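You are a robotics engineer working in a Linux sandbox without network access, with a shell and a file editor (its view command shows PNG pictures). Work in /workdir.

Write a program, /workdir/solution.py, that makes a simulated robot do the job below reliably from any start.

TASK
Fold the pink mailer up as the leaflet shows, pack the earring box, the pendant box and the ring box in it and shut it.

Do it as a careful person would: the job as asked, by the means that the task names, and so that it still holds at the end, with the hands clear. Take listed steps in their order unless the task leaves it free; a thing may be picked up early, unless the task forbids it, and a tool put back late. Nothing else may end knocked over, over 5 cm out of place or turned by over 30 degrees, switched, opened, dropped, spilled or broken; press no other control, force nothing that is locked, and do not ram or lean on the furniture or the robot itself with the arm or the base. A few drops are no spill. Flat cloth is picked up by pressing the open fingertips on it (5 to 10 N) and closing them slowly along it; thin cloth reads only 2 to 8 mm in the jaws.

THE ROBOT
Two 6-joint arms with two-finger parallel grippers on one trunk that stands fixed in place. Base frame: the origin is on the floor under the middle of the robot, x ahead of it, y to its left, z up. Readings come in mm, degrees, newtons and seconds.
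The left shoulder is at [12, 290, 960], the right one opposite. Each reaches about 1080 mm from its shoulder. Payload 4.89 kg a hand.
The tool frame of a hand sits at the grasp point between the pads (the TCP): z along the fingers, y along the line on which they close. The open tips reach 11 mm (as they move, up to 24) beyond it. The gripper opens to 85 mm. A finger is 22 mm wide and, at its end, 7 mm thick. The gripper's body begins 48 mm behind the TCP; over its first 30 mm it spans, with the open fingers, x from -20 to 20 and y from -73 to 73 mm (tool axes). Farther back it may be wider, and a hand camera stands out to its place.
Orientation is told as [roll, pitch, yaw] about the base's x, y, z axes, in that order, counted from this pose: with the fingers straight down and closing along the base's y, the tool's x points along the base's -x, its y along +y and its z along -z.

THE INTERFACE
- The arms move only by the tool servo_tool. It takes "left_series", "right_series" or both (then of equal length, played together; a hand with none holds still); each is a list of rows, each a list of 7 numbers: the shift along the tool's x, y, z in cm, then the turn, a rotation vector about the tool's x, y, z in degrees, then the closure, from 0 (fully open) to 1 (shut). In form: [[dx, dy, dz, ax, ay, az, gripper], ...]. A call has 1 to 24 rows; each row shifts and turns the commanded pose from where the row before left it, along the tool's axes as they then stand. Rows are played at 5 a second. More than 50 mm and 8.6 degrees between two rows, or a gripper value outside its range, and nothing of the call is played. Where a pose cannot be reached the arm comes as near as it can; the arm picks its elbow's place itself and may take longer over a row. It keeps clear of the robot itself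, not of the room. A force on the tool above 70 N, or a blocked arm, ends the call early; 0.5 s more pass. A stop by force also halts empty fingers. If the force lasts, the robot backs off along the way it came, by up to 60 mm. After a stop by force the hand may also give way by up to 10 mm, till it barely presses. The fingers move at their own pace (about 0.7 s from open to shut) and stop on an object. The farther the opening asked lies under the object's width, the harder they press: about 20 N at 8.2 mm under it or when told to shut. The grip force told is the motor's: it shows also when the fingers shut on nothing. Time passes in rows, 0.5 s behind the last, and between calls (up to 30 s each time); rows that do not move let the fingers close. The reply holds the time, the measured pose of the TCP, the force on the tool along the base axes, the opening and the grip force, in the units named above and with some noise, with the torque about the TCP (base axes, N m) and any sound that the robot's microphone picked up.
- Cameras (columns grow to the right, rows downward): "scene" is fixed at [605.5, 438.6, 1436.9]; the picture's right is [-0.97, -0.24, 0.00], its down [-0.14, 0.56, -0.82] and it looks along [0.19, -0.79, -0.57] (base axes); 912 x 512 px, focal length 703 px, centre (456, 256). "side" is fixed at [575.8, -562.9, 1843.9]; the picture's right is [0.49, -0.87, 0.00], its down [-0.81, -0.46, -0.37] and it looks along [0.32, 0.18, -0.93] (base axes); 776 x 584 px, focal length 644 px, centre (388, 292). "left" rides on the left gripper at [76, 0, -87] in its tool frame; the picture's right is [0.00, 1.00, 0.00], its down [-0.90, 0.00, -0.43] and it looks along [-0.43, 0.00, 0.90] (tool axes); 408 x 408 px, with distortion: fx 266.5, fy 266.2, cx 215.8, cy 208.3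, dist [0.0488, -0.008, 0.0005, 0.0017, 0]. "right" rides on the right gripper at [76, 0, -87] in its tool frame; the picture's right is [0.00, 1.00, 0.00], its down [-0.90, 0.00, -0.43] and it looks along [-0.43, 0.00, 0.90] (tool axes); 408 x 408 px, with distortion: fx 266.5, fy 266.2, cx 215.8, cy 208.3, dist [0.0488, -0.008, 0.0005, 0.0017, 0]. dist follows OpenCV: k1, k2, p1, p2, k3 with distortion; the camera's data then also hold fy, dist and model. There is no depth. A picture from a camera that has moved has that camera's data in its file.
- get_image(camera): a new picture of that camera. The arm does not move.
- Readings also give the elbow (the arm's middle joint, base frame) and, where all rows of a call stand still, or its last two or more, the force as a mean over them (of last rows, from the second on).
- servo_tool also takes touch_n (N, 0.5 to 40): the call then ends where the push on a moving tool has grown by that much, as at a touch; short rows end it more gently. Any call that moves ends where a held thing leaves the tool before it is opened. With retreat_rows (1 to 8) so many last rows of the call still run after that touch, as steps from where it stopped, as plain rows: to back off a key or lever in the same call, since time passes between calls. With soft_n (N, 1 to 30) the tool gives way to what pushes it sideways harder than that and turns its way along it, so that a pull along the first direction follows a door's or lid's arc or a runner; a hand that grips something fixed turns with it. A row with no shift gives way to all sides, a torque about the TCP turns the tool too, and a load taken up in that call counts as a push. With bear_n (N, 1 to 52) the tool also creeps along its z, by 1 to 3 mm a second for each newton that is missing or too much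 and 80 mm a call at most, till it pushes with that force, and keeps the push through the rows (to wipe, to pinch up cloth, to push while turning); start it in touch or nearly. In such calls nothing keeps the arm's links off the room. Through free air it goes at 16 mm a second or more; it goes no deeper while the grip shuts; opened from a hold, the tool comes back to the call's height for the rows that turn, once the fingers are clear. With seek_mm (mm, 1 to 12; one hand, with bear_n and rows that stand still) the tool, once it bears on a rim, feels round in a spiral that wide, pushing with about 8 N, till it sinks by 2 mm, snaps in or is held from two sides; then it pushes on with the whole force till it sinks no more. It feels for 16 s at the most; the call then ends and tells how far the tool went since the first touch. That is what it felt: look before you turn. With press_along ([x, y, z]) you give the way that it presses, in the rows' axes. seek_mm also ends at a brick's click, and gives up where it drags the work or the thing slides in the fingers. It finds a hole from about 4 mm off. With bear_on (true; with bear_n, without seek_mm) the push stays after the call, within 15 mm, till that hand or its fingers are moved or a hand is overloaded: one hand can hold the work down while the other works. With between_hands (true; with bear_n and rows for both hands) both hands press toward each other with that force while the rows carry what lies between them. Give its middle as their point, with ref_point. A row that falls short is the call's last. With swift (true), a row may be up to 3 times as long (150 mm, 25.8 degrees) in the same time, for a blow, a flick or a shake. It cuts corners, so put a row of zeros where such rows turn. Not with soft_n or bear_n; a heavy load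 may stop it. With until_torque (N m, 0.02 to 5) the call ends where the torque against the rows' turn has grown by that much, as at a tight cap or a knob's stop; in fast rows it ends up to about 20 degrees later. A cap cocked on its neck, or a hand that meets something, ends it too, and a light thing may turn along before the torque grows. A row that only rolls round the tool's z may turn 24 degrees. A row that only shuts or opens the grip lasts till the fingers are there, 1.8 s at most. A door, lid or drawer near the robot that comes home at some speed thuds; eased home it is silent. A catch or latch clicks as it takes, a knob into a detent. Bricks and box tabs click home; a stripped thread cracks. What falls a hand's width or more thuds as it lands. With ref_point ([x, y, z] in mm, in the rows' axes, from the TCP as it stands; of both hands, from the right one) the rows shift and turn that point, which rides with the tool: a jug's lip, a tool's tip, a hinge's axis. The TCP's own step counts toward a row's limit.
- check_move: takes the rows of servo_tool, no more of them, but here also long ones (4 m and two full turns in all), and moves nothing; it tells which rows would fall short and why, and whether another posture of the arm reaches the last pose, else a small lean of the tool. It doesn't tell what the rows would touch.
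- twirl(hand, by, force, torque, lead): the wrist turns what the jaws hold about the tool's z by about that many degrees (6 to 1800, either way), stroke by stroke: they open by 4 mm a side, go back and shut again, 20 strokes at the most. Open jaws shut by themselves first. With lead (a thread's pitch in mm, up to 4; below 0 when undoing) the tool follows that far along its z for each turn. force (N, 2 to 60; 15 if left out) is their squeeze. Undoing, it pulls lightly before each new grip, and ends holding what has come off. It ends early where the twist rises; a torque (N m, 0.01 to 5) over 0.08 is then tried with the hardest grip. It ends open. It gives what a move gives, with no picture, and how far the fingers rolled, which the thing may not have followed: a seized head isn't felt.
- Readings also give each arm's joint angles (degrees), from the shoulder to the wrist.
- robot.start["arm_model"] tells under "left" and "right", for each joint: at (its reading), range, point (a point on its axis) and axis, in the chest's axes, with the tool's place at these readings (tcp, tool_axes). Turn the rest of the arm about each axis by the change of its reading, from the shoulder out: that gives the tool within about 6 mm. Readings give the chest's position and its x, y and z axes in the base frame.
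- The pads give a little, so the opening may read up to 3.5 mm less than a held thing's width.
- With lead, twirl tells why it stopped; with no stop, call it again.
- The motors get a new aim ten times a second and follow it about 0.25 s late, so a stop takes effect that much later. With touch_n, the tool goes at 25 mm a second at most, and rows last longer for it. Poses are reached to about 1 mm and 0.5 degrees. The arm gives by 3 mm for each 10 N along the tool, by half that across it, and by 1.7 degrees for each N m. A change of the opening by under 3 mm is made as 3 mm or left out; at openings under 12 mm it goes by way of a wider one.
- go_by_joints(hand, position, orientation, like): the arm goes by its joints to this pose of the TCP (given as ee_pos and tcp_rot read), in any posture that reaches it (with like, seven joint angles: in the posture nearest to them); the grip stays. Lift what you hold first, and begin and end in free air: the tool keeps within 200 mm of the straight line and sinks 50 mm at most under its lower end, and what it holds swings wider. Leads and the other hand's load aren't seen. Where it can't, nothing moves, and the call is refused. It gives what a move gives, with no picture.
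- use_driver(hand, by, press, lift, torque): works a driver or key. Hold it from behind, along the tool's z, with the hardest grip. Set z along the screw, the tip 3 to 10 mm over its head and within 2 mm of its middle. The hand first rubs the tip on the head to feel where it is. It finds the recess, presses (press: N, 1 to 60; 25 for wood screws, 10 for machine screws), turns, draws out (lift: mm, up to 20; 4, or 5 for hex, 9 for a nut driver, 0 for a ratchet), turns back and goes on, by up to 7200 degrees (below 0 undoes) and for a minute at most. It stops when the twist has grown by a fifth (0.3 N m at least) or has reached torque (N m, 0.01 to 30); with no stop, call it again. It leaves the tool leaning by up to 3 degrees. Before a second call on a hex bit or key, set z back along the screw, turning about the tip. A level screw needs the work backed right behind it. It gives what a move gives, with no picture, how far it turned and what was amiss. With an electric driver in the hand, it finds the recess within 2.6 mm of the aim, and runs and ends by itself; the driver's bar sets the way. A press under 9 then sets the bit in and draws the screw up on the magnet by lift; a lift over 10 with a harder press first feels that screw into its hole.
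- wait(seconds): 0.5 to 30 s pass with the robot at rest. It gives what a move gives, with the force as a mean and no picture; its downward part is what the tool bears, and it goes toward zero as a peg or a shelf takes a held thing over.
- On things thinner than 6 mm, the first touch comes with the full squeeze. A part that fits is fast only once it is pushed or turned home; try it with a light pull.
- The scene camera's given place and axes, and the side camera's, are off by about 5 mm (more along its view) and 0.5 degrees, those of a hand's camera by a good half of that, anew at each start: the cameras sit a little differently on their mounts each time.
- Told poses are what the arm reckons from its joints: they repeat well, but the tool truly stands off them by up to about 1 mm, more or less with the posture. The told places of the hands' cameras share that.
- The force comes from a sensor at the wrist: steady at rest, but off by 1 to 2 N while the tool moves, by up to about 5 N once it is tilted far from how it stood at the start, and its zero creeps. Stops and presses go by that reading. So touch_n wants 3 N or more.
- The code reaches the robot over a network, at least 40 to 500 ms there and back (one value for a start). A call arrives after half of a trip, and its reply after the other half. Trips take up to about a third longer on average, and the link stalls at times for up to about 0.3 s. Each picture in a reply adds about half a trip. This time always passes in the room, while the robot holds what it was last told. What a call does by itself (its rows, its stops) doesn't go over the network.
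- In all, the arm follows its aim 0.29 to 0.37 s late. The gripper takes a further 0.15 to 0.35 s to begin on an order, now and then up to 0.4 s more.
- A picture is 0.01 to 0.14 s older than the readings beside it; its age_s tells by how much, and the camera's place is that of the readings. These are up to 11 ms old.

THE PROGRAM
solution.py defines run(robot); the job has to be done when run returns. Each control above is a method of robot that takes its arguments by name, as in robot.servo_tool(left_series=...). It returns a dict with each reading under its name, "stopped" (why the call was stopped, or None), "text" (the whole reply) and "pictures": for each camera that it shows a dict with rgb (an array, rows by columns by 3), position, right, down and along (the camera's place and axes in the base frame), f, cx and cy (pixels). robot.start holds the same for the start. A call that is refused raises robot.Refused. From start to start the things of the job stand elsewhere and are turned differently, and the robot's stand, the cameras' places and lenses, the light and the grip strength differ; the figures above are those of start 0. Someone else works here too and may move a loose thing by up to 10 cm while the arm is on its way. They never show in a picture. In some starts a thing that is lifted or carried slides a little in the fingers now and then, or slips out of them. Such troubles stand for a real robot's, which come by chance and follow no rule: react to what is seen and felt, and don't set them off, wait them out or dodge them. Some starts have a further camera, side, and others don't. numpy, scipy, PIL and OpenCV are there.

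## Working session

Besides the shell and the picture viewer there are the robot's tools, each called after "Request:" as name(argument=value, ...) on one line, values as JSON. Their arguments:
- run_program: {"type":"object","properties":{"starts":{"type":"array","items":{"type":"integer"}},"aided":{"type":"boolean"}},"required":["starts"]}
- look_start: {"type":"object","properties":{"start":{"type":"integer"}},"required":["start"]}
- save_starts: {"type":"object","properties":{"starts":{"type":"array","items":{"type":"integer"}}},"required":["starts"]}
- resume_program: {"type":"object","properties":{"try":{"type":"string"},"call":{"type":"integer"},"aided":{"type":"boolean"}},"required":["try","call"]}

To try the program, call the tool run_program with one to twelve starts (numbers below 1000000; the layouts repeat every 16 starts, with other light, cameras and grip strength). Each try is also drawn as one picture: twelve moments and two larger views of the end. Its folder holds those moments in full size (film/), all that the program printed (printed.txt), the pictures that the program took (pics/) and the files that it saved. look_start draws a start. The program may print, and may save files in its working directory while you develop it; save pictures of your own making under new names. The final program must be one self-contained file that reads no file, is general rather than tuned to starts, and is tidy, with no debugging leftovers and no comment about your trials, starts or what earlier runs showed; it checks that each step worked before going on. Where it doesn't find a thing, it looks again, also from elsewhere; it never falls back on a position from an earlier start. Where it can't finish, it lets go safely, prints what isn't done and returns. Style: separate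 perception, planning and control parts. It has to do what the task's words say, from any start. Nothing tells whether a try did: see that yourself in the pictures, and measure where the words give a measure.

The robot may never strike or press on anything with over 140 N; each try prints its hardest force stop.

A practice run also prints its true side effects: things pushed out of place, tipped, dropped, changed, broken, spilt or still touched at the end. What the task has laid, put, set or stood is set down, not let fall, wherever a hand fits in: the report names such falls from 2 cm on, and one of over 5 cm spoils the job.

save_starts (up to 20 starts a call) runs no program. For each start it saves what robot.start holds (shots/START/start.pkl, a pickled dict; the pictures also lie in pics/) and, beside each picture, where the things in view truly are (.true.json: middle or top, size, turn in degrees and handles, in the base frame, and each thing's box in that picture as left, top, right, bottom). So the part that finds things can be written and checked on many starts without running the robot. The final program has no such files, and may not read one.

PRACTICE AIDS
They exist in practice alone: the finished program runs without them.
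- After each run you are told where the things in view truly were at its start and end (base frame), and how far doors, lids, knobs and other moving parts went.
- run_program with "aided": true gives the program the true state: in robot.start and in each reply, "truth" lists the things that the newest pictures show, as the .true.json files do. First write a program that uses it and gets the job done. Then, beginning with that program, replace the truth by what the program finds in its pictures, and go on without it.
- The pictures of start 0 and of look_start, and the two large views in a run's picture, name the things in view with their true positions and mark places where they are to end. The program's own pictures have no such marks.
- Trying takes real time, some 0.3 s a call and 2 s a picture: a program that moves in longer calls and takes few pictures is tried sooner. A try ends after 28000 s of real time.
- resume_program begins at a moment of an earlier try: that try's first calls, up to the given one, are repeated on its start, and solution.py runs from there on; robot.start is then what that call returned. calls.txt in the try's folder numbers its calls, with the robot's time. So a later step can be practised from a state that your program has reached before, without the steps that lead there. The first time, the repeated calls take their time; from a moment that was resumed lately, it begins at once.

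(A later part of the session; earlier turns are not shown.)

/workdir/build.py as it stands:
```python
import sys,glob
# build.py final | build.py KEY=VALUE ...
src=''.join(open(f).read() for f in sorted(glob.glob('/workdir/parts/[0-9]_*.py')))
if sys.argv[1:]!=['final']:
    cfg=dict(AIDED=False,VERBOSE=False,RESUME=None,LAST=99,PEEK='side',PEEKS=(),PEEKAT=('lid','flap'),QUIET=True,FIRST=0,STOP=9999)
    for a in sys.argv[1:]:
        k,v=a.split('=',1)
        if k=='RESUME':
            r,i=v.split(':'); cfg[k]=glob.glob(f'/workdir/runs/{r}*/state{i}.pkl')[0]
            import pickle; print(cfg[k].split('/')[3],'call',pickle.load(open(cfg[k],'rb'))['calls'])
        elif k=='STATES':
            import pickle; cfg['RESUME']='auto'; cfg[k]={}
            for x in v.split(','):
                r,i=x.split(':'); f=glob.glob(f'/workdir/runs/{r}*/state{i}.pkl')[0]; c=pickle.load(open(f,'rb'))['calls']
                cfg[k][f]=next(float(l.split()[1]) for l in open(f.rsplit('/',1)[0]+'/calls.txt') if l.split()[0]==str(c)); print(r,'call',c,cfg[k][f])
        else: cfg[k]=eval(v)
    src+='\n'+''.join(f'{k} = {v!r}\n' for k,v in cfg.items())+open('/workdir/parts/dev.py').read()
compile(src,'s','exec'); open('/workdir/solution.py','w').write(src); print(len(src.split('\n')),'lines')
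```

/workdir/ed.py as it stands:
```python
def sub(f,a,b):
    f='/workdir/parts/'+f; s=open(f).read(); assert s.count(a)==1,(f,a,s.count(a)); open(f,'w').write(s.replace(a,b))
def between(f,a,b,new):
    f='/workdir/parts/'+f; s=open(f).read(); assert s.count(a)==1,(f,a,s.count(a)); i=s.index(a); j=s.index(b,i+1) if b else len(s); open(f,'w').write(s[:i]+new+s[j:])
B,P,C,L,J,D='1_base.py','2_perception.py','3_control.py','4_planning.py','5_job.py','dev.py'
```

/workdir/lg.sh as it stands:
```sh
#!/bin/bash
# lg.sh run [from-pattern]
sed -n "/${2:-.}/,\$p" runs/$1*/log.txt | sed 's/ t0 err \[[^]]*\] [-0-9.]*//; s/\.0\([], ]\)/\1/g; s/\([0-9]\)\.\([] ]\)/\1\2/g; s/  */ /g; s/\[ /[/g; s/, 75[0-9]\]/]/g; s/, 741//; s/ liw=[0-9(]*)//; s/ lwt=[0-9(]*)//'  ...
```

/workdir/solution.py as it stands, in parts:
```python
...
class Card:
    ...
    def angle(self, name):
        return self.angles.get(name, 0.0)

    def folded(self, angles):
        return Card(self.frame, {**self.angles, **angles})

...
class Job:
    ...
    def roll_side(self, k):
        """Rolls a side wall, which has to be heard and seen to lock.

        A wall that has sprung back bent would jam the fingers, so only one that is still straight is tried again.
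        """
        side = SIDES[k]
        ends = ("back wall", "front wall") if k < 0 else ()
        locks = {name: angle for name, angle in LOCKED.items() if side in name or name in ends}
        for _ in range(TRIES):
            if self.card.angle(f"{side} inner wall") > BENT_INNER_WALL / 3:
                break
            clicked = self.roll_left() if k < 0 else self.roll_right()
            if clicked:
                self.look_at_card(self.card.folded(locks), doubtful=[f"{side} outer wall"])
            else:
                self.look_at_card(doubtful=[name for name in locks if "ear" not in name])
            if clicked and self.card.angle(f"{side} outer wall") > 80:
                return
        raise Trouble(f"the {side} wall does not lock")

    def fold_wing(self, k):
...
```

Request:
resume_program(try="090_start119", call=225, aided=true)

```text
start 119: the program ran to its end; ended at 688 s after 25 calls; force stops 0; side effects: none; picture: runs/103_start119/film.png
truly, at the start (base frame, mm): pink mailer middle [828.0, -386.0, 741.0], turned -177.0 degrees; earring box middle [735.0, -179.0, 750.0], turned -172.0 degrees; pink mailer inside top [828.0, -390.0, 743.0], turned -177.0 degrees; pendant box middle [852.0, -209.0, 749.0], turned -119.0 degrees; ring box middle [939.0, -151.0, 752.0], turned -13.0 degrees; pink mailer right inner wall middle [667.0, -395.0, 741.0], turned to -0.0 degrees (shut 90.0, open 0.0); pink mailer right back ear middle [731.0, -463.0, 741.0], turned to 0.0 degrees (shut 90.0, open 0.0); pink mailer right wall top middle [693.0, -393.0, 741.0], turned to -0.0 degrees (shut 90.0, open 0.0); pink mailer right outer wall middle [720.0, -392.0, 741.0], turned to -0.0 degrees (shut 90.0, open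 0.0); pink mailer right lid wing middle [746.0, -536.0, 741.0], turned to 0.0 degrees (shut 90.0, open 0.0); pink mailer right front ear middle [723.0, -320.0, 741.0], turned to -0.0 degrees (shut 90.0, open 0.0); pink mailer back wall middle [832.0, -459.0, 741.0], turned to -0.0 degrees (shut 90.0, open 0.0); pink mailer lid middle [835.0, -531.0, 741.0], turned to -0.0 degrees (shut 90.0, open 0.0); polish jar middle [755.0, -35.0, 760.0], turned -90.0 degrees; cleaner bottle middle [755.0, -92.0, 773.0], turned -90.0 degrees; pink mailer tuck flap middle [839.0, -598.0, 741.0], turned to -0.0 degrees (shut 90.0, open 0.0)
truly, at the end (base frame, mm): pink mailer middle [702.0, -337.0, 741.0], turned -91.0 degrees; earring box middle [785.0, -745.0, 750.0], turned -180.0 degrees; pink mailer inside top [706.0, -337.0, 743.0], turned -91.0 degrees; pendant box middle [698.0, -745.0, 749.0], turned -90.0 degrees; ring box middle [702.0, -660.0, 752.0], turned 0.0 degrees; pink mailer right inner wall middle [699.0, -489.0, 778.0], turned to 1.1 degrees (shut 90.0, open 0.0); pink mailer right front ear middle [652.0, -417.0, 772.0], turned to 87.1 degrees (shut 90.0, open 0.0); pink mailer right wall top middle [699.0, -466.0, 765.0], turned to 1.0 degrees (shut 90.0, open 0.0); pink mailer right back ear middle [753.0, -419.0, 772.0], turned to 87.5 degrees (shut 90.0, open 0.0); pink mailer right outer wall middle [700.0, -442.0, 752.0], turned to 26.8 degrees (shut 90.0, open 0.0); pink mailer right lid wing middle [822.0, -428.0, 804.0], turned to -0.3 degrees (shut 90.0, open 0.0); pink mailer front wall middle [637.0, -335.0, 759.0], turned to 48.1 degrees (shut 90.0, open 0.0); pink mailer tuck flap middle [854.0, -340.0, 854.0], turned to 64.7 degrees (shut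 90.0, open 0.0); pink mailer lid middle [824.0, -339.0, 804.0], turned to -0.6 degrees (shut 90.0, open 0.0); pink mailer back wall middle [769.0, -338.0, 757.0], turned to 41.1 degrees (shut 90.0, open 0.0); pink mailer left inner wall middle [704.0, -244.0, 794.0], turned to 71.0 degrees (shut 90.0, open 0.0)
truly, parts that move: pink mailer right inner wall turns from 90 (shut) to 0 (open) degrees: -0 at the start, -0 to 1.1 on the way, 1.1 at the end; pink mailer right back ear turns from 90 (shut) to 0 (open) degrees: 0 at the start, 0 to 91.1 on the way, 87.5 at the end; pink mailer right wall top turns from 90 (shut) to 0 (open) degrees: -0 at the start, -0 to 1.1 on the way, 1 at the end; pink mailer right outer wall turns from 90 (shut) to 0 (open) degrees: -0 at the start, -0 to 26.8 on the way, 26.8 at the end; pink mailer right lid wing turns from 90 (shut) to 0 (open) degrees: 0 at the start, -0.3 to 0 on the way, -0.3 at the end; pink mailer right front ear turns from 90 (shut) to 0 (open) degrees: -0 at the start, -0 to 91.3 on the way, 87.1 at the end; pink mailer back wall turns from 90 (shut) to 0 (open) degrees: -0 at the start, -0 to 78.5 on the way, 41.1 at the end; pink mailer lid turns from 90 (shut) to 0 (open) degrees: -0 at the start, -0.8 to -0 on the way, -0.6 at the end
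238 TROUBLE the left wall does not lock
243 TROUBLE the left wall does not lock
GAVE UP
```

```bash
cd /workdir; ./lg.sh 103 . 200
```

```text
== 7 rolling the left wall over call 219 
238 card 0.92 [702 -337] -91 bw=41(41) fw=48(47)
238 TROUBLE the left wall does not lock ['<lambda>', 'roll_side']
243 card 0.92 [702 -337] -91 
243 TROUBLE the left wall does not lock ['<lambda>', 'roll_side']
```

```bash
cd /workdir; python3 - <<'E'
from ed import *
sub(J,'''            if clicked and self.card.angle(f"{side} outer wall") > 80:
                return
''','''            if clicked and self.card.angle(f"{side} outer wall") > 80:
                self.card = self.card.folded(locks)
                return
''')
E
python3 build.py final; grep -n TEMP solution.py; awk 'length>120' solution.py
```

```text
1862 lines
```

Request:
run_program(starts=[128,129,130,131,132,133,134,135])

```text
start 128: the program ran to its end; ended at 904 s after 431 calls; force stops 0; side effects: none; picture: runs/104_start128/film.png
truly, at the start (base frame, mm): pink mailer middle [824.0, -364.0, 741.0], turned -86.0 degrees; earring box middle [960.0, -184.0, 750.0], turned 140.0 degrees; pink mailer inside top [828.0, -364.0, 743.0], turned -86.0 degrees; pendant box middle [887.0, -96.0, 749.0], turned 177.0 degrees; ring box middle [795.0, -104.0, 752.0], turned 12.0 degrees; polish jar middle [755.0, 15.0, 760.0], turned -90.0 degrees; pink mailer front wall middle [751.0, -370.0, 741.0], turned to 0.0 degrees (shut 90.0, open 0.0); cleaner bottle middle [755.0, -42.0, 773.0], turned -90.0 degrees; pink mailer left front ear middle [744.0, -269.0, 741.0], turned to -0.0 degrees (shut 90.0, open 0.0); wax stick middle [813.0, 15.0, 763.0], turned -90.0 degrees; pink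 mailer right front ear middle [760.0, -470.0, 741.0], turned to -0.0 degrees (shut 90.0, open 0.0); ear back tin middle [817.0, -42.0, 760.0], turned -90.0 degrees; pink mailer left outer wall middle [815.0, -257.0, 741.0], turned to -0.0 degrees (shut 90.0, open 0.0); dusting brush middle [865.0, 15.0, 772.0], turned -90.0 degrees; pink mailer left wall top middle [813.0, -230.0, 741.0], turned to -0.0 degrees (shut 90.0, open 0.0); pink mailer left inner wall middle [811.0, -203.0, 741.0], turned to 0.0 degrees (shut 90.0, open 0.0)
truly, at the end (base frame, mm): pink mailer middle [707.0, -341.0, 741.0], turned -92.0 degrees; earring box middle [707.0, -384.0, 753.0], turned 178.0 degrees; pink mailer inside top [711.0, -341.0, 743.0], turned -92.0 degrees; pendant box middle [710.0, -293.0, 752.0], turned 88.0 degrees; ring box middle [709.0, -335.0, 755.0], turned -2.0 degrees; pink mailer right wall top middle [705.0, -422.0, 789.0], turned to 92.6 degrees (shut 90.0, open 0.0); pink mailer right lid wing middle [705.0, -414.0, 770.0], turned to 88.6 degrees (shut 90.0, open 0.0); pink mailer right front ear middle [676.0, -421.0, 764.0], turned to 89.4 degrees (shut 90.0, open 0.0); pink mailer right outer wall middle [705.0, -425.0, 766.0], turned to 89.4 degrees (shut 90.0, open 0.0); pink mailer right inner wall middle [705.0, -418.0, 766.0], turned to 86.5 degrees (shut 90.0, open 0.0); pink mailer right back ear middle [732.0, -422.0, 764.0], turned to 89.4 degrees (shut 90.0, open 0.0); pink mailer lid middle [707.0, -341.0, 787.0], turned to 91.4 degrees (shut 90.0, open 0.0); pink mailer front wall middle [657.0, -340.0, 765.0], turned to 89.2 degrees (shut 90.0, open 0.0); pink mailer tuck flap middle [661.0, -340.0, 764.0], turned to 88.1 degrees (shut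 90.0, open 0.0); pink mailer back wall middle [755.0, -343.0, 766.0], turned to 91.3 degrees (shut 90.0, open 0.0); pink mailer left wall top middle [709.0, -261.0, 789.0], turned to 90.7 degrees (shut 90.0, open 0.0)
truly, parts that move: pink mailer front wall turns from 90 (shut) to 0 (open) degrees: 0 at the start, 0 to 92.9 on the way, 89.2 at the end; pink mailer left front ear turns from 90 (shut) to 0 (open) degrees: -0 at the start, -0 to 167.5 on the way, 89.4 at the end; pink mailer right front ear turns from 90 (shut) to 0 (open) degrees: -0 at the start, -0 to 169.5 on the way, 89.4 at the end; pink mailer left outer wall turns from 90 (shut) to 0 (open) degrees: -0 at the start, -0.1 to 90.5 on the way, 89.4 at the end; pink mailer left wall top turns from 90 (shut) to 0 (open) degrees: -0 at the start, -0 to 99 on the way, 90.7 at the end; pink mailer left inner wall turns from 90 (shut) to 0 (open) degrees: 0 at the start, 0 to 110.3 on the way, 88.4 at the end; pink mailer right outer wall turns from 90 (shut) to 0 (open) degrees: -0 at the start, -0.1 to 90.5 on the way, 89.4 at the end; pink mailer right wall top turns from 90 (shut) to 0 (open) degrees: -0 at the start, -0 to 98.9 on the way, 92.6 at the end
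The mailer is folded, packed and shut.

start 129: the program ran to its end; ended at 903 s after 414 calls; force stops 0; side effects: none; picture: runs/104_start129/film.png
truly, at the start (base frame, mm): pink mailer middle [758.0, -342.0, 741.0], turned -85.0 degrees; earring box middle [636.0, -87.0, 750.0], turned 158.0 degrees; pink mailer inside top [762.0, -341.0, 743.0], turned -85.0 degrees; pendant box middle [651.0, -187.0, 749.0], turned 51.0 degrees; ring box middle [899.0, -168.0, 752.0], turned 45.0 degrees; cleaner bottle middle [705.0, -42.0, 773.0], turned -90.0 degrees; polish jar middle [705.0, 15.0, 760.0], turned -90.0 degrees; wax stick middle [763.0, 15.0, 763.0], turned -90.0 degrees; ear back tin middle [767.0, -42.0, 760.0], turned -90.0 degrees; dusting brush middle [815.0, 15.0, 772.0], turned -90.0 degrees; pink mailer left inner wall middle [745.0, -181.0, 741.0], turned to 0.0 degrees (shut 90.0, open 0.0); buffing block middle [843.0, -42.0, 758.0], turned -90.0 degrees; pink mailer left front ear middle [679.0, -247.0, 741.0], turned to -0.0 degrees (shut 90.0, open 0.0); pink mailer left wall top middle [747.0, -207.0, 741.0], turned to -0.0 degrees (shut 90.0, open 0.0); pink mailer right front ear middle [695.0, -448.0, 741.0], turned to -0.0 degrees (shut 90.0, open 0.0); pink mailer front wall middle [686.0, -348.0, 741.0], turned to 0.0 degrees (shut 90.0, open 0.0)
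truly, at the end (base frame, mm): pink mailer middle [660.0, -345.0, 741.0], turned -90.0 degrees; earring box middle [660.0, -384.0, 753.0], turned 180.0 degrees; pink mailer inside top [664.0, -345.0, 743.0], turned -90.0 degrees; pendant box middle [661.0, -300.0, 752.0], turned 90.0 degrees; ring box middle [663.0, -339.0, 755.0], turned 0.0 degrees; pink mailer right wall top middle [660.0, -425.0, 789.0], turned to 92.6 degrees (shut 90.0, open 0.0); pink mailer right lid wing middle [660.0, -417.0, 770.0], turned to 88.7 degrees (shut 90.0, open 0.0); pink mailer right front ear middle [632.0, -425.0, 764.0], turned to 89.4 degrees (shut 90.0, open 0.0); pink mailer right outer wall middle [660.0, -428.0, 766.0], turned to 89.4 degrees (shut 90.0, open 0.0); pink mailer right inner wall middle [660.0, -421.0, 766.0], turned to 86.5 degrees (shut 90.0, open 0.0); pink mailer lid middle [660.0, -345.0, 787.0], turned to 91.4 degrees (shut 90.0, open 0.0); pink mailer right back ear middle [688.0, -425.0, 764.0], turned to 89.4 degrees (shut 90.0, open 0.0); pink mailer front wall middle [611.0, -345.0, 765.0], turned to 89.2 degrees (shut 90.0, open 0.0); pink mailer tuck flap middle [614.0, -345.0, 764.0], turned to 88.0 degrees (shut 90.0, open 0.0); pink mailer back wall middle [708.0, -345.0, 766.0], turned to 91.3 degrees (shut 90.0, open 0.0); pink mailer left wall top middle [660.0, -264.0, 789.0], turned to 91.3 degrees (shut 90.0, open 0.0)
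truly, parts that move: pink mailer left inner wall turns from 90 (shut) to 0 (open) degrees: 0 at the start, 0 to 109.8 on the way, 87.9 at the end; pink mailer left front ear turns from 90 (shut) to 0 (open) degrees: -0 at the start, -0.1 to 168.7 on the way, 89.4 at the end; pink mailer left wall top turns from 90 (shut) to 0 (open) degrees: -0 at the start, -0 to 99.1 on the way, 91.3 at the end; pink mailer right front ear turns from 90 (shut) to 0 (open) degrees: -0 at the start, -0 to 170.1 on the way, 89.4 at the end; pink mailer front wall turns from 90 (shut) to 0 (open) degrees: 0 at the start, 0 to 92.9 on the way, 89.2 at the end; pink mailer right outer wall turns from 90 (shut) to 0 (open) degrees: -0 at the start, -0 to 90.5 on the way, 89.4 at the end; pink mailer right wall top turns from 90 (shut) to 0 (open) degrees: -0 at the start, -0 to 99 on the way, 92.6 at the end; pink mailer right inner wall turns from 90 (shut) to 0 (open) degrees: 0 at the start, 0 to 102.1 on the way, 86.5 at the end
The mailer is folded, packed and shut.

start 130: the program ran to its end; ended at 992 s after 445 calls; force stops 0; side effects: none; picture: runs/104_start130/film.png
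truly, at the start (base frame, mm): pink mailer middle [711.0, -406.0, 741.0], turned -86.0 degrees; earring box middle [715.0, -109.0, 750.0], turned 173.0 degrees; pink mailer inside top [715.0, -406.0, 743.0], turned -86.0 degrees; pendant box middle [783.0, -200.0, 749.0], turned -167.0 degrees; ring box middle [917.0, -98.0, 752.0], turned 54.0 degrees; polish jar middle [705.0, 15.0, 760.0], turned -90.0 degrees; cleaner bottle middle [705.0, -42.0, 773.0], turned -90.0 degrees; pink mailer front wall middle [638.0, -412.0, 741.0], turned to 0.0 degrees (shut 90.0, open 0.0); wax stick middle [763.0, 15.0, 763.0], turned -90.0 degrees; pink mailer right front ear middle [647.0, -512.0, 741.0], turned to -0.0 degrees (shut 90.0, open 0.0); pink mailer left front ear middle [632.0, -311.0, 741.0], turned to -0.0 degrees (shut 90.0, open 0.0); ear back tin middle [767.0, -42.0, 760.0], turned -90.0 degrees; dusting brush middle [815.0, 15.0, 772.0], turned -90.0 degrees; pink mailer right outer wall middle [719.0, -513.0, 741.0], turned to -0.0 degrees (shut 90.0, open 0.0); pink mailer left outer wall middle [702.0, -299.0, 741.0], turned to -0.0 degrees (shut 90.0, open 0.0); pink mailer right wall top middle [721.0, -541.0, 741.0], turned to -0.0 degrees (shut 90.0, open 0.0)
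truly, at the end (base frame, mm): pink mailer middle [660.0, -338.0, 741.0], turned -89.0 degrees; earring box middle [661.0, -379.0, 753.0], turned -179.0 degrees; pink mailer inside top [664.0, -338.0, 743.0], turned -89.0 degrees; pendant box middle [662.0, -292.0, 752.0], turned -90.0 degrees; ring box middle [662.0, -331.0, 755.0], turned 90.0 degrees; pink mailer right wall top middle [660.0, -419.0, 789.0], turned to 92.6 degrees (shut 90.0, open 0.0); pink mailer right front ear middle [632.0, -419.0, 764.0], turned to 89.4 degrees (shut 90.0, open 0.0); pink mailer right lid wing middle [661.0, -410.0, 770.0], turned to 92.0 degrees (shut 90.0, open 0.0); pink mailer right outer wall middle [660.0, -422.0, 766.0], turned to 89.4 degrees (shut 90.0, open 0.0); pink mailer right inner wall middle [660.0, -415.0, 766.0], turned to 86.6 degrees (shut 90.0, open 0.0); pink mailer right back ear middle [688.0, -418.0, 764.0], turned to 89.4 degrees (shut 90.0, open 0.0); pink mailer lid middle [660.0, -338.0, 787.0], turned to 91.4 degrees (shut 90.0, open 0.0); pink mailer front wall middle [610.0, -339.0, 765.0], turned to 89.2 degrees (shut 90.0, open 0.0); pink mailer tuck flap middle [613.0, -339.0, 765.0], turned to 88.1 degrees (shut 90.0, open 0.0); pink mailer back wall middle [708.0, -338.0, 766.0], turned to 91.3 degrees (shut 90.0, open 0.0); pink mailer left wall top middle [659.0, -258.0, 789.0], turned to 91.6 degrees (shut 90.0, open 0.0)
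truly, parts that move: pink mailer front wall turns from 90 (shut) to 0 (open) degrees: 0 at the start, 0 to 92.9 on the way, 89.2 at the end; pink mailer right front ear turns from 90 (shut) to 0 (open) degrees: -0 at the start, -0 to 169.7 on the way, 89.4 at the end; pink mailer left front ear turns from 90 (shut) to 0 (open) degrees: -0 at the start, -0 to 169.4 on the way, 89.4 at the end; pink mailer right outer wall turns from 90 (shut) to 0 (open) degrees: -0 at the start, -0.1 to 90.5 on the way, 89.4 at the end; pink mailer left outer wall turns from 90 (shut) to 0 (open) degrees: -0 at the start, -0.1 to 90.5 on the way, 89.4 at the end; pink mailer right wall top turns from 90 (shut) to 0 (open) degrees: -0 at the start, -0 to 98.8 on the way, 92.6 at the end; pink mailer left wall top turns from 90 (shut) to 0 (open) degrees: -0 at the start, -0.1 to 99 on the way, 91.6 at the end; pink mailer right inner wall turns from 90 (shut) to 0 (open) degrees: 0 at the start, 0 to 110.2 on the way, 86.6 at the end
The mailer is folded, packed and shut.

start 131: the program ran to its end; ended at 1167 s after 461 calls; force stops 0; side effects: none; picture: runs/104_start131/film.png
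truly, at the start (base frame, mm): pink mailer middle [835.0, -423.0, 741.0], turned -65.0 degrees; earring box middle [717.0, -172.0, 750.0], turned 71.0 degrees; pink mailer inside top [839.0, -421.0, 743.0], turned -65.0 degrees; pendant box middle [936.0, -184.0, 749.0], turned 172.0 degrees; ring box middle [854.0, -213.0, 752.0], turned 134.0 degrees; polish jar middle [755.0, -35.0, 760.0], turned -90.0 degrees; cleaner bottle middle [755.0, -92.0, 773.0], turned -90.0 degrees; wax stick middle [813.0, -35.0, 763.0], turned -90.0 degrees; pink mailer left front ear middle [728.0, -361.0, 741.0], turned to -0.0 degrees (shut 90.0, open 0.0); ear back tin middle [817.0, -92.0, 760.0], turned -90.0 degrees; pink mailer front wall middle [769.0, -453.0, 741.0], turned to 0.0 degrees (shut 90.0, open 0.0); dusting brush middle [865.0, -35.0, 772.0], turned -90.0 degrees; yellow cloth middle [881.0, 128.0, 756.0], its own corners [[781.0, 159.0, 752.0], [801.0, 90.0, 752.0], [966.0, 114.0, 741.0], [954.0, 210.0, 741.0]], 29% lying open; pink mailer right front ear middle [813.0, -544.0, 741.0], turned to -0.0 degrees (shut 90.0, open 0.0); pink mailer left outer wall middle [790.0, -325.0, 741.0], turned to -0.0 degrees (shut 90.0, open 0.0); pink mailer left wall top middle [778.0, -300.0, 741.0], turned to -0.0 degrees (shut 90.0, open 0.0)
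truly, at the end (base frame, mm): pink mailer middle [708.0, -332.0, 741.0], turned -93.0 degrees; earring box middle [707.0, -371.0, 753.0], turned 86.0 degrees; pink mailer inside top [712.0, -332.0, 743.0], turned -93.0 degrees; pendant box middle [711.0, -288.0, 752.0], turned 86.0 degrees; ring box middle [709.0, -327.0, 755.0], turned 86.0 degrees; pink mailer right wall top middle [703.0, -412.0, 789.0], turned to 92.6 degrees (shut 90.0, open 0.0); pink mailer right lid wing middle [704.0, -403.0, 770.0], turned to 92.8 degrees (shut 90.0, open 0.0); pink mailer right front ear middle [675.0, -411.0, 764.0], turned to 89.4 degrees (shut 90.0, open 0.0); pink mailer right outer wall middle [703.0, -416.0, 766.0], turned to 89.4 degrees (shut 90.0, open 0.0); pink mailer right inner wall middle [704.0, -409.0, 766.0], turned to 86.5 degrees (shut 90.0, open 0.0); pink mailer right back ear middle [731.0, -414.0, 764.0], turned to 89.4 degrees (shut 90.0, open 0.0); pink mailer lid middle [708.0, -332.0, 787.0], turned to 91.4 degrees (shut 90.0, open 0.0); pink mailer front wall middle [658.0, -330.0, 765.0], turned to 89.2 degrees (shut 90.0, open 0.0); pink mailer tuck flap middle [661.0, -330.0, 765.0], turned to 88.0 degrees (shut 90.0, open 0.0); pink mailer back wall middle [756.0, -335.0, 766.0], turned to 91.2 degrees (shut 90.0, open 0.0); pink mailer left wall top middle [712.0, -252.0, 790.0], turned to 89.4 degrees (shut 90.0, open 0.0)
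truly, parts that move: pink mailer left front ear turns from 90 (shut) to 0 (open) degrees: -0 at the start, -0 to 168 on the way, 89.4 at the end; pink mailer front wall turns from 90 (shut) to 0 (open) degrees: 0 at the start, 0 to 92.9 on the way, 89.2 at the end; pink mailer right front ear turns from 90 (shut) to 0 (open) degrees: -0 at the start, -0 to 169.6 on the way, 89.4 at the end; pink mailer left outer wall turns from 90 (shut) to 0 (open) degrees: -0 at the start, -0.1 to 90.6 on the way, 89.4 at the end; pink mailer left wall top turns from 90 (shut) to 0 (open) degrees: -0 at the start, -0.1 to 99 on the way, 89.4 at the end; pink mailer right wall top turns from 90 (shut) to 0 (open) degrees: -0 at the start, -0 to 99 on the way, 92.6 at the end; pink mailer right inner wall turns from 90 (shut) to 0 (open) degrees: 0 at the start, 0 to 109.1 on the way, 86.5 at the end; pink mailer right outer wall turns from 90 (shut) to 0 (open) degrees: -0 at the start, -0.1 to 90.5 on the way, 89.4 at the end
The mailer is folded, packed and shut.

start 132: the program ran to its end; ended at 895 s after 411 calls; force stops 0; side effects: none; picture: runs/104_start132/film.png
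truly, at the start (base frame, mm): pink mailer middle [773.0, -451.0, 741.0], turned -76.0 degrees; earring box middle [722.0, -195.0, 750.0], turned 131.0 degrees; pink mailer inside top [776.0, -450.0, 743.0], turned -76.0 degrees; pendant box middle [881.0, -188.0, 749.0], turned 50.0 degrees; ring box middle [887.0, -279.0, 752.0], turned -158.0 degrees; polish jar middle [705.0, -35.0, 760.0], turned -90.0 degrees; cleaner bottle middle [705.0, -92.0, 773.0], turned -90.0 degrees; pink mailer right front ear middle [728.0, -566.0, 741.0], turned to -0.0 degrees (shut 90.0, open 0.0); wax stick middle [763.0, -35.0, 763.0], turned -90.0 degrees; pink mailer front wall middle [702.0, -469.0, 741.0], turned to 0.0 degrees (shut 90.0, open 0.0); ear back tin middle [767.0, -92.0, 760.0], turned -90.0 degrees; dusting brush middle [815.0, -35.0, 772.0], turned -90.0 degrees; pink mailer left front ear middle [678.0, -371.0, 741.0], turned to -0.0 degrees (shut 90.0, open 0.0); pink mailer right outer wall middle [799.0, -555.0, 741.0], turned to -0.0 degrees (shut 90.0, open 0.0); pink mailer right wall top middle [806.0, -582.0, 741.0], turned to -0.0 degrees (shut 90.0, open 0.0); pink mailer right inner wall middle [812.0, -608.0, 741.0], turned to 0.0 degrees (shut 90.0, open 0.0)
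truly, at the end (base frame, mm): pink mailer middle [657.0, -341.0, 741.0], turned -91.0 degrees; earring box middle [656.0, -383.0, 753.0], turned 88.0 degrees; pink mailer inside top [661.0, -341.0, 743.0], turned -91.0 degrees; pendant box middle [660.0, -292.0, 752.0], turned 89.0 degrees; ring box middle [656.0, -334.0, 755.0], turned 178.0 degrees; pink mailer right wall top middle [656.0, -421.0, 789.0], turned to 92.6 degrees (shut 90.0, open 0.0); pink mailer right lid wing middle [656.0, -413.0, 770.0], turned to 88.6 degrees (shut 90.0, open 0.0); pink mailer right front ear middle [627.0, -420.0, 764.0], turned to 89.4 degrees (shut 90.0, open 0.0); pink mailer right outer wall middle [656.0, -424.0, 766.0], turned to 89.4 degrees (shut 90.0, open 0.0); pink mailer right inner wall middle [656.0, -417.0, 766.0], turned to 86.5 degrees (shut 90.0, open 0.0); pink mailer right back ear middle [683.0, -421.0, 764.0], turned to 89.4 degrees (shut 90.0, open 0.0); pink mailer lid middle [658.0, -341.0, 787.0], turned to 91.4 degrees (shut 90.0, open 0.0); pink mailer front wall middle [608.0, -340.0, 765.0], turned to 89.2 degrees (shut 90.0, open 0.0); pink mailer tuck flap middle [611.0, -340.0, 765.0], turned to 88.1 degrees (shut 90.0, open 0.0); pink mailer back wall middle [706.0, -342.0, 766.0], turned to 91.3 degrees (shut 90.0, open 0.0); pink mailer left wall top middle [659.0, -261.0, 789.0], turned to 90.9 degrees (shut 90.0, open 0.0)
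truly, parts that move: pink mailer right front ear turns from 90 (shut) to 0 (open) degrees: -0 at the start, -0 to 170.1 on the way, 89.4 at the end; pink mailer front wall turns from 90 (shut) to 0 (open) degrees: 0 at the start, 0 to 92.9 on the way, 89.2 at the end; pink mailer left front ear turns from 90 (shut) to 0 (open) degrees: -0 at the start, -0 to 168.8 on the way, 89.4 at the end; pink mailer right outer wall turns from 90 (shut) to 0 (open) degrees: -0 at the start, -0.1 to 90.5 on the way, 89.4 at the end; pink mailer right wall top turns from 90 (shut) to 0 (open) degrees: -0 at the start, -0 to 99.1 on the way, 92.6 at the end; pink mailer right inner wall turns from 90 (shut) to 0 (open) degrees: 0 at the start, 0 to 110.2 on the way, 86.5 at the end; pink mailer left outer wall turns from 90 (shut) to 0 (open) degrees: -0 at the start, -0.2 to 90.6 on the way, 89.4 at the end; pink mailer right back ear turns from 90 (shut) to 0 (open) degrees: 0 at the start, 0 to 169.3 on the way, 89.4 at the end
The mailer is folded, packed and shut.

start 133: the program ran to its end; ended at 980 s after 451 calls; force stops 0; side effects: none; picture: runs/104_start133/film.png
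truly, at the start (base frame, mm): pink mailer middle [727.0, -462.0, 741.0], turned -44.0 degrees; earring box middle [926.0, -197.0, 750.0], turned 85.0 degrees; pink mailer inside top [729.0, -459.0, 743.0], turned -44.0 degrees; pendant box middle [826.0, -88.0, 749.0], turned -93.0 degrees; ring box middle [796.0, -208.0, 752.0], turned -172.0 degrees; cleaner bottle middle [705.0, -42.0, 773.0], turned -90.0 degrees; polish jar middle [705.0, 15.0, 760.0], turned -90.0 degrees; wax stick middle [763.0, 15.0, 763.0], turned -90.0 degrees; ear back tin middle [767.0, -42.0, 760.0], turned -90.0 degrees; dusting brush middle [815.0, 15.0, 772.0], turned -90.0 degrees; pink mailer left front ear middle [604.0, -443.0, 741.0], turned to -0.0 degrees (shut 90.0, open 0.0); buffing block middle [843.0, -42.0, 758.0], turned -90.0 degrees; pink mailer left wall top middle [630.0, -368.0, 741.0], turned to -0.0 degrees (shut 90.0, open 0.0); pink mailer left inner wall middle [611.0, -349.0, 741.0], turned to 0.0 degrees (shut 90.0, open 0.0); pink mailer left outer wall middle [650.0, -387.0, 741.0], turned to -0.0 degrees (shut 90.0, open 0.0); pink mailer front wall middle [676.0, -514.0, 741.0], turned to 0.0 degrees (shut 90.0, open 0.0)
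truly, at the end (base frame, mm): pink mailer middle [658.0, -338.0, 741.0], turned -89.0 degrees; earring box middle [661.0, -378.0, 753.0], turned 90.0 degrees; pink mailer inside top [662.0, -338.0, 743.0], turned -89.0 degrees; pendant box middle [660.0, -292.0, 752.0], turned -89.0 degrees; ring box middle [660.0, -332.0, 755.0], turned -178.0 degrees; pink mailer right wall top middle [659.0, -418.0, 789.0], turned to 92.3 degrees (shut 90.0, open 0.0); pink mailer right lid wing middle [660.0, -409.0, 770.0], turned to 92.2 degrees (shut 90.0, open 0.0); pink mailer right front ear middle [631.0, -418.0, 764.0], turned to 89.4 degrees (shut 90.0, open 0.0); pink mailer right outer wall middle [659.0, -421.0, 766.0], turned to 89.4 degrees (shut 90.0, open 0.0); pink mailer right inner wall middle [659.0, -414.0, 766.0], turned to 86.8 degrees (shut 90.0, open 0.0); pink mailer right back ear middle [687.0, -418.0, 764.0], turned to 89.4 degrees (shut 90.0, open 0.0); pink mailer lid middle [659.0, -338.0, 787.0], turned to 91.4 degrees (shut 90.0, open 0.0); pink mailer front wall middle [609.0, -338.0, 765.0], turned to 89.2 degrees (shut 90.0, open 0.0); pink mailer tuck flap middle [612.0, -338.0, 765.0], turned to 88.1 degrees (shut 90.0, open 0.0); pink mailer back wall middle [707.0, -337.0, 766.0], turned to 91.3 degrees (shut 90.0, open 0.0); pink mailer left wall top middle [658.0, -257.0, 790.0], turned to 89.9 degrees (shut 90.0, open 0.0)
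truly, parts that move: pink mailer left front ear turns from 90 (shut) to 0 (open) degrees: -0 at the start, -0 to 170.4 on the way, 89.4 at the end; pink mailer left wall top turns from 90 (shut) to 0 (open) degrees: -0 at the start, -0.1 to 99.2 on the way, 89.9 at the end; pink mailer left inner wall turns from 90 (shut) to 0 (open) degrees: 0 at the start, 0 to 109.1 on the way, 89.2 at the end; pink mailer left outer wall turns from 90 (shut) to 0 (open) degrees: -0 at the start, -0 to 90.5 on the way, 89.4 at the end; pink mailer front wall turns from 90 (shut) to 0 (open) degrees: 0 at the start, 0 to 92.9 on the way, 89.2 at the end; pink mailer left back ear turns from 90 (shut) to 0 (open) degrees: 0 at the start, 0 to 170.6 on the way, 89.4 at the end; pink mailer back wall turns from 90 (shut) to 0 (open) degrees: -0 at the start, -0 to 92.9 on the way, 91.3 at the end; pink mailer right front ear turns from 90 (shut) to 0 (open) degrees: -0 at the start, -0 to 170.7 on the way, 89.4 at the end
The mailer is folded, packed and shut.

start 134: the program ran to its end; ended at 1013 s after 420 calls; force stops 0; side effects: none; picture: runs/104_start134/film.png
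truly, at the start (base frame, mm): pink mailer middle [774.0, -379.0, 741.0], turned 44.0 degrees; earring box middle [732.0, -103.0, 750.0], turned 159.0 degrees; pink mailer inside top [772.0, -377.0, 743.0], turned 44.0 degrees; pendant box middle [810.0, -152.0, 749.0], turned 11.0 degrees; ring box middle [965.0, -228.0, 752.0], turned -118.0 degrees; pink mailer left lid wing middle [609.0, -337.0, 741.0], turned to 0.0 degrees (shut 90.0, open 0.0); pink mailer left back ear middle [652.0, -398.0, 741.0], turned to 0.0 degrees (shut 90.0, open 0.0); polish jar middle [705.0, 15.0, 760.0], turned -90.0 degrees; cleaner bottle middle [705.0, -42.0, 773.0], turned -90.0 degrees; pink mailer left inner wall middle [658.0, -492.0, 741.0], turned to 0.0 degrees (shut 90.0, open 0.0); pink mailer tuck flap middle [627.0, -227.0, 741.0], turned to -0.0 degrees (shut 90.0, open 0.0); pink mailer left wall top middle [678.0, -473.0, 741.0], turned to -0.0 degrees (shut 90.0, open 0.0); pink mailer lid middle [674.0, -276.0, 741.0], turned to -0.0 degrees (shut 90.0, open 0.0); pink mailer left outer wall middle [697.0, -454.0, 741.0], turned to -0.0 degrees (shut 90.0, open 0.0); wax stick middle [763.0, 15.0, 763.0], turned -90.0 degrees; pink mailer back wall middle [724.0, -327.0, 741.0], turned to -0.0 degrees (shut 90.0, open 0.0)
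truly, at the end (base frame, mm): pink mailer middle [659.0, -345.0, 741.0], turned -89.0 degrees; earring box middle [661.0, -384.0, 753.0], turned -179.0 degrees; pink mailer inside top [663.0, -345.0, 743.0], turned -89.0 degrees; pendant box middle [661.0, -300.0, 752.0], turned 91.0 degrees; ring box middle [659.0, -339.0, 755.0], turned -89.0 degrees; pink mailer right wall top middle [661.0, -426.0, 789.0], turned to 92.5 degrees (shut 90.0, open 0.0); pink mailer right front ear middle [633.0, -426.0, 764.0], turned to 89.4 degrees (shut 90.0, open 0.0); pink mailer right lid wing middle [661.0, -418.0, 770.0], turned to 89.1 degrees (shut 90.0, open 0.0); pink mailer right outer wall middle [661.0, -429.0, 766.0], turned to 89.4 degrees (shut 90.0, open 0.0); pink mailer right inner wall middle [661.0, -422.0, 766.0], turned to 86.7 degrees (shut 90.0, open 0.0); pink mailer lid middle [660.0, -345.0, 787.0], turned to 91.4 degrees (shut 90.0, open 0.0); pink mailer right back ear middle [689.0, -425.0, 764.0], turned to 89.4 degrees (shut 90.0, open 0.0); pink mailer front wall middle [610.0, -346.0, 765.0], turned to 89.2 degrees (shut 90.0, open 0.0); pink mailer tuck flap middle [613.0, -347.0, 765.0], turned to 88.0 degrees (shut 90.0, open 0.0); pink mailer back wall middle [708.0, -344.0, 766.0], turned to 91.3 degrees (shut 90.0, open 0.0); pink mailer left wall top middle [658.0, -265.0, 790.0], turned to 88.5 degrees (shut 90.0, open 0.0)
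truly, parts that move: pink mailer left lid wing turns from 90 (shut) to 0 (open) degrees: 0 at the start, 0 to 166.9 on the way, 90 at the end; pink mailer left back ear turns from 90 (shut) to 0 (open) degrees: 0 at the start, 0 to 169.3 on the way, 89.4 at the end; pink mailer left inner wall turns from 90 (shut) to 0 (open) degrees: 0 at the start, 0 to 110.4 on the way, 90.6 at the end; pink mailer tuck flap turns from 90 (shut) to 0 (open) degrees: -0 at the start, -0 to 129.2 on the way, 88 at the end; pink mailer left wall top turns from 90 (shut) to 0 (open) degrees: -0 at the start, -0 to 98.9 on the way, 88.5 at the end; pink mailer lid turns from 90 (shut) to 0 (open) degrees: -0 at the start, -9.1 to 91.4 on the way, 91.4 at the end; pink mailer left outer wall turns from 90 (shut) to 0 (open) degrees: -0 at the start, -0 to 90.6 on the way, 89.4 at the end; pink mailer back wall turns from 90 (shut) to 0 (open) degrees: -0 at the start, -0 to 92.9 on the way, 91.3 at the end
The mailer is folded, packed and shut.

start 135: the program ran to its end; ended at 956 s after 436 calls; force stops 0; side effects: none; picture: runs/104_start135/film.png
truly, at the start (base frame, mm): pink mailer middle [828.0, -386.0, 741.0], turned -177.0 degrees; earring box middle [735.0, -179.0, 750.0], turned -172.0 degrees; pink mailer inside top [828.0, -390.0, 743.0], turned -177.0 degrees; pendant box middle [852.0, -209.0, 749.0], turned -119.0 degrees; ring box middle [939.0, -151.0, 752.0], turned -13.0 degrees; pink mailer right inner wall middle [667.0, -395.0, 741.0], turned to -0.0 degrees (shut 90.0, open 0.0); pink mailer right wall top middle [693.0, -393.0, 741.0], turned to -0.0 degrees (shut 90.0, open 0.0); pink mailer right outer wall middle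 [720.0, -392.0, 741.0], turned to -0.0 degrees (shut 90.0, open 0.0); pink mailer right back ear middle [731.0, -463.0, 741.0], turned to 0.0 degrees (shut 90.0, open 0.0); pink mailer right front ear middle [723.0, -320.0, 741.0], turned to -0.0 degrees (shut 90.0, open 0.0); polish jar middle [755.0, -35.0, 760.0], turned -90.0 degrees; cleaner bottle middle [755.0, -92.0, 773.0], turned -90.0 degrees; pink mailer right lid wing middle [746.0, -536.0, 741.0], turned to 0.0 degrees (shut 90.0, open 0.0); wax stick middle [813.0, -35.0, 763.0], turned -90.0 degrees; ear back tin middle [817.0, -92.0, 760.0], turned -90.0 degrees; dusting brush middle [865.0, -35.0, 772.0], turned -90.0 degrees
truly, at the end (base frame, mm): pink mailer middle [706.0, -343.0, 741.0], turned -90.0 degrees; earring box middle [708.0, -381.0, 753.0], turned 180.0 degrees; pendant box middle [708.0, -297.0, 752.0], turned -90.0 degrees; ring box middle [707.0, -336.0, 755.0], turned 0.0 degrees; pink mailer right wall top middle [706.0, -423.0, 789.0], turned to 92.5 degrees (shut 90.0, open 0.0); pink mailer right lid wing middle [707.0, -414.0, 770.0], turned to 92.7 degrees (shut 90.0, open 0.0); pink mailer right front ear middle [678.0, -423.0, 764.0], turned to 89.4 degrees (shut 90.0, open 0.0); pink mailer right outer wall middle [706.0, -426.0, 766.0], turned to 89.4 degrees (shut 90.0, open 0.0); pink mailer right inner wall middle [706.0, -419.0, 766.0], turned to 86.7 degrees (shut 90.0, open 0.0); pink mailer lid middle [706.0, -343.0, 787.0], turned to 91.5 degrees (shut 90.0, open 0.0); pink mailer right back ear middle [734.0, -422.0, 764.0], turned to 89.4 degrees (shut 90.0, open 0.0); pink mailer front wall middle [657.0, -343.0, 765.0], turned to 89.2 degrees (shut 90.0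, open 0.0); pink mailer tuck flap middle [660.0, -343.0, 764.0], turned to 88.0 degrees (shut 90.0, open 0.0); pink mailer back wall middle [754.0, -342.0, 766.0], turned to 91.3 degrees (shut 90.0, open 0.0); pink mailer left wall top middle [705.0, -262.0, 790.0], turned to 89.5 degrees (shut 90.0, open 0.0); pink mailer left lid wing middle [706.0, -270.0, 770.0], turned to 89.3 degrees (shut 90.0, open 0.0)
truly, parts that move: pink mailer right inner wall turns from 90 (shut) to 0 (open) degrees: -0 at the start, -0 to 109.9 on the way, 86.7 at the end; pink mailer right wall top turns from 90 (shut) to 0 (open) degrees: -0 at the start, -0 to 99 on the way, 92.5 at the end; pink mailer right outer wall turns from 90 (shut) to 0 (open) degrees: -0 at the start, -0.1 to 90.5 on the way, 89.4 at the end; pink mailer right back ear turns from 90 (shut) to 0 (open) degrees: 0 at the start, 0 to 169.4 on the way, 89.4 at the end; pink mailer right front ear turns from 90 (shut) to 0 (open) degrees: -0 at the start, -0 to 170.1 on the way, 89.4 at the end; pink mailer right lid wing turns from 90 (shut) to 0 (open) degrees: 0 at the start, -1 to 163 on the way, 92.7 at the end; pink mailer back wall turns from 90 (shut) to 0 (open) degrees: -0 at the start, -0.2 to 92.7 on the way, 91.3 at the end; pink mailer front wall turns from 90 (shut) to 0 (open) degrees: 0 at the start, -0.1 to 92.9 on the way, 89.2 at the end
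The mailer is folded, packed and shut.
```

```bash
cd /workdir; cp solution.py final_104.py; rm -rf parts_104; cp -r parts parts_104
```

```text
(no output)
```

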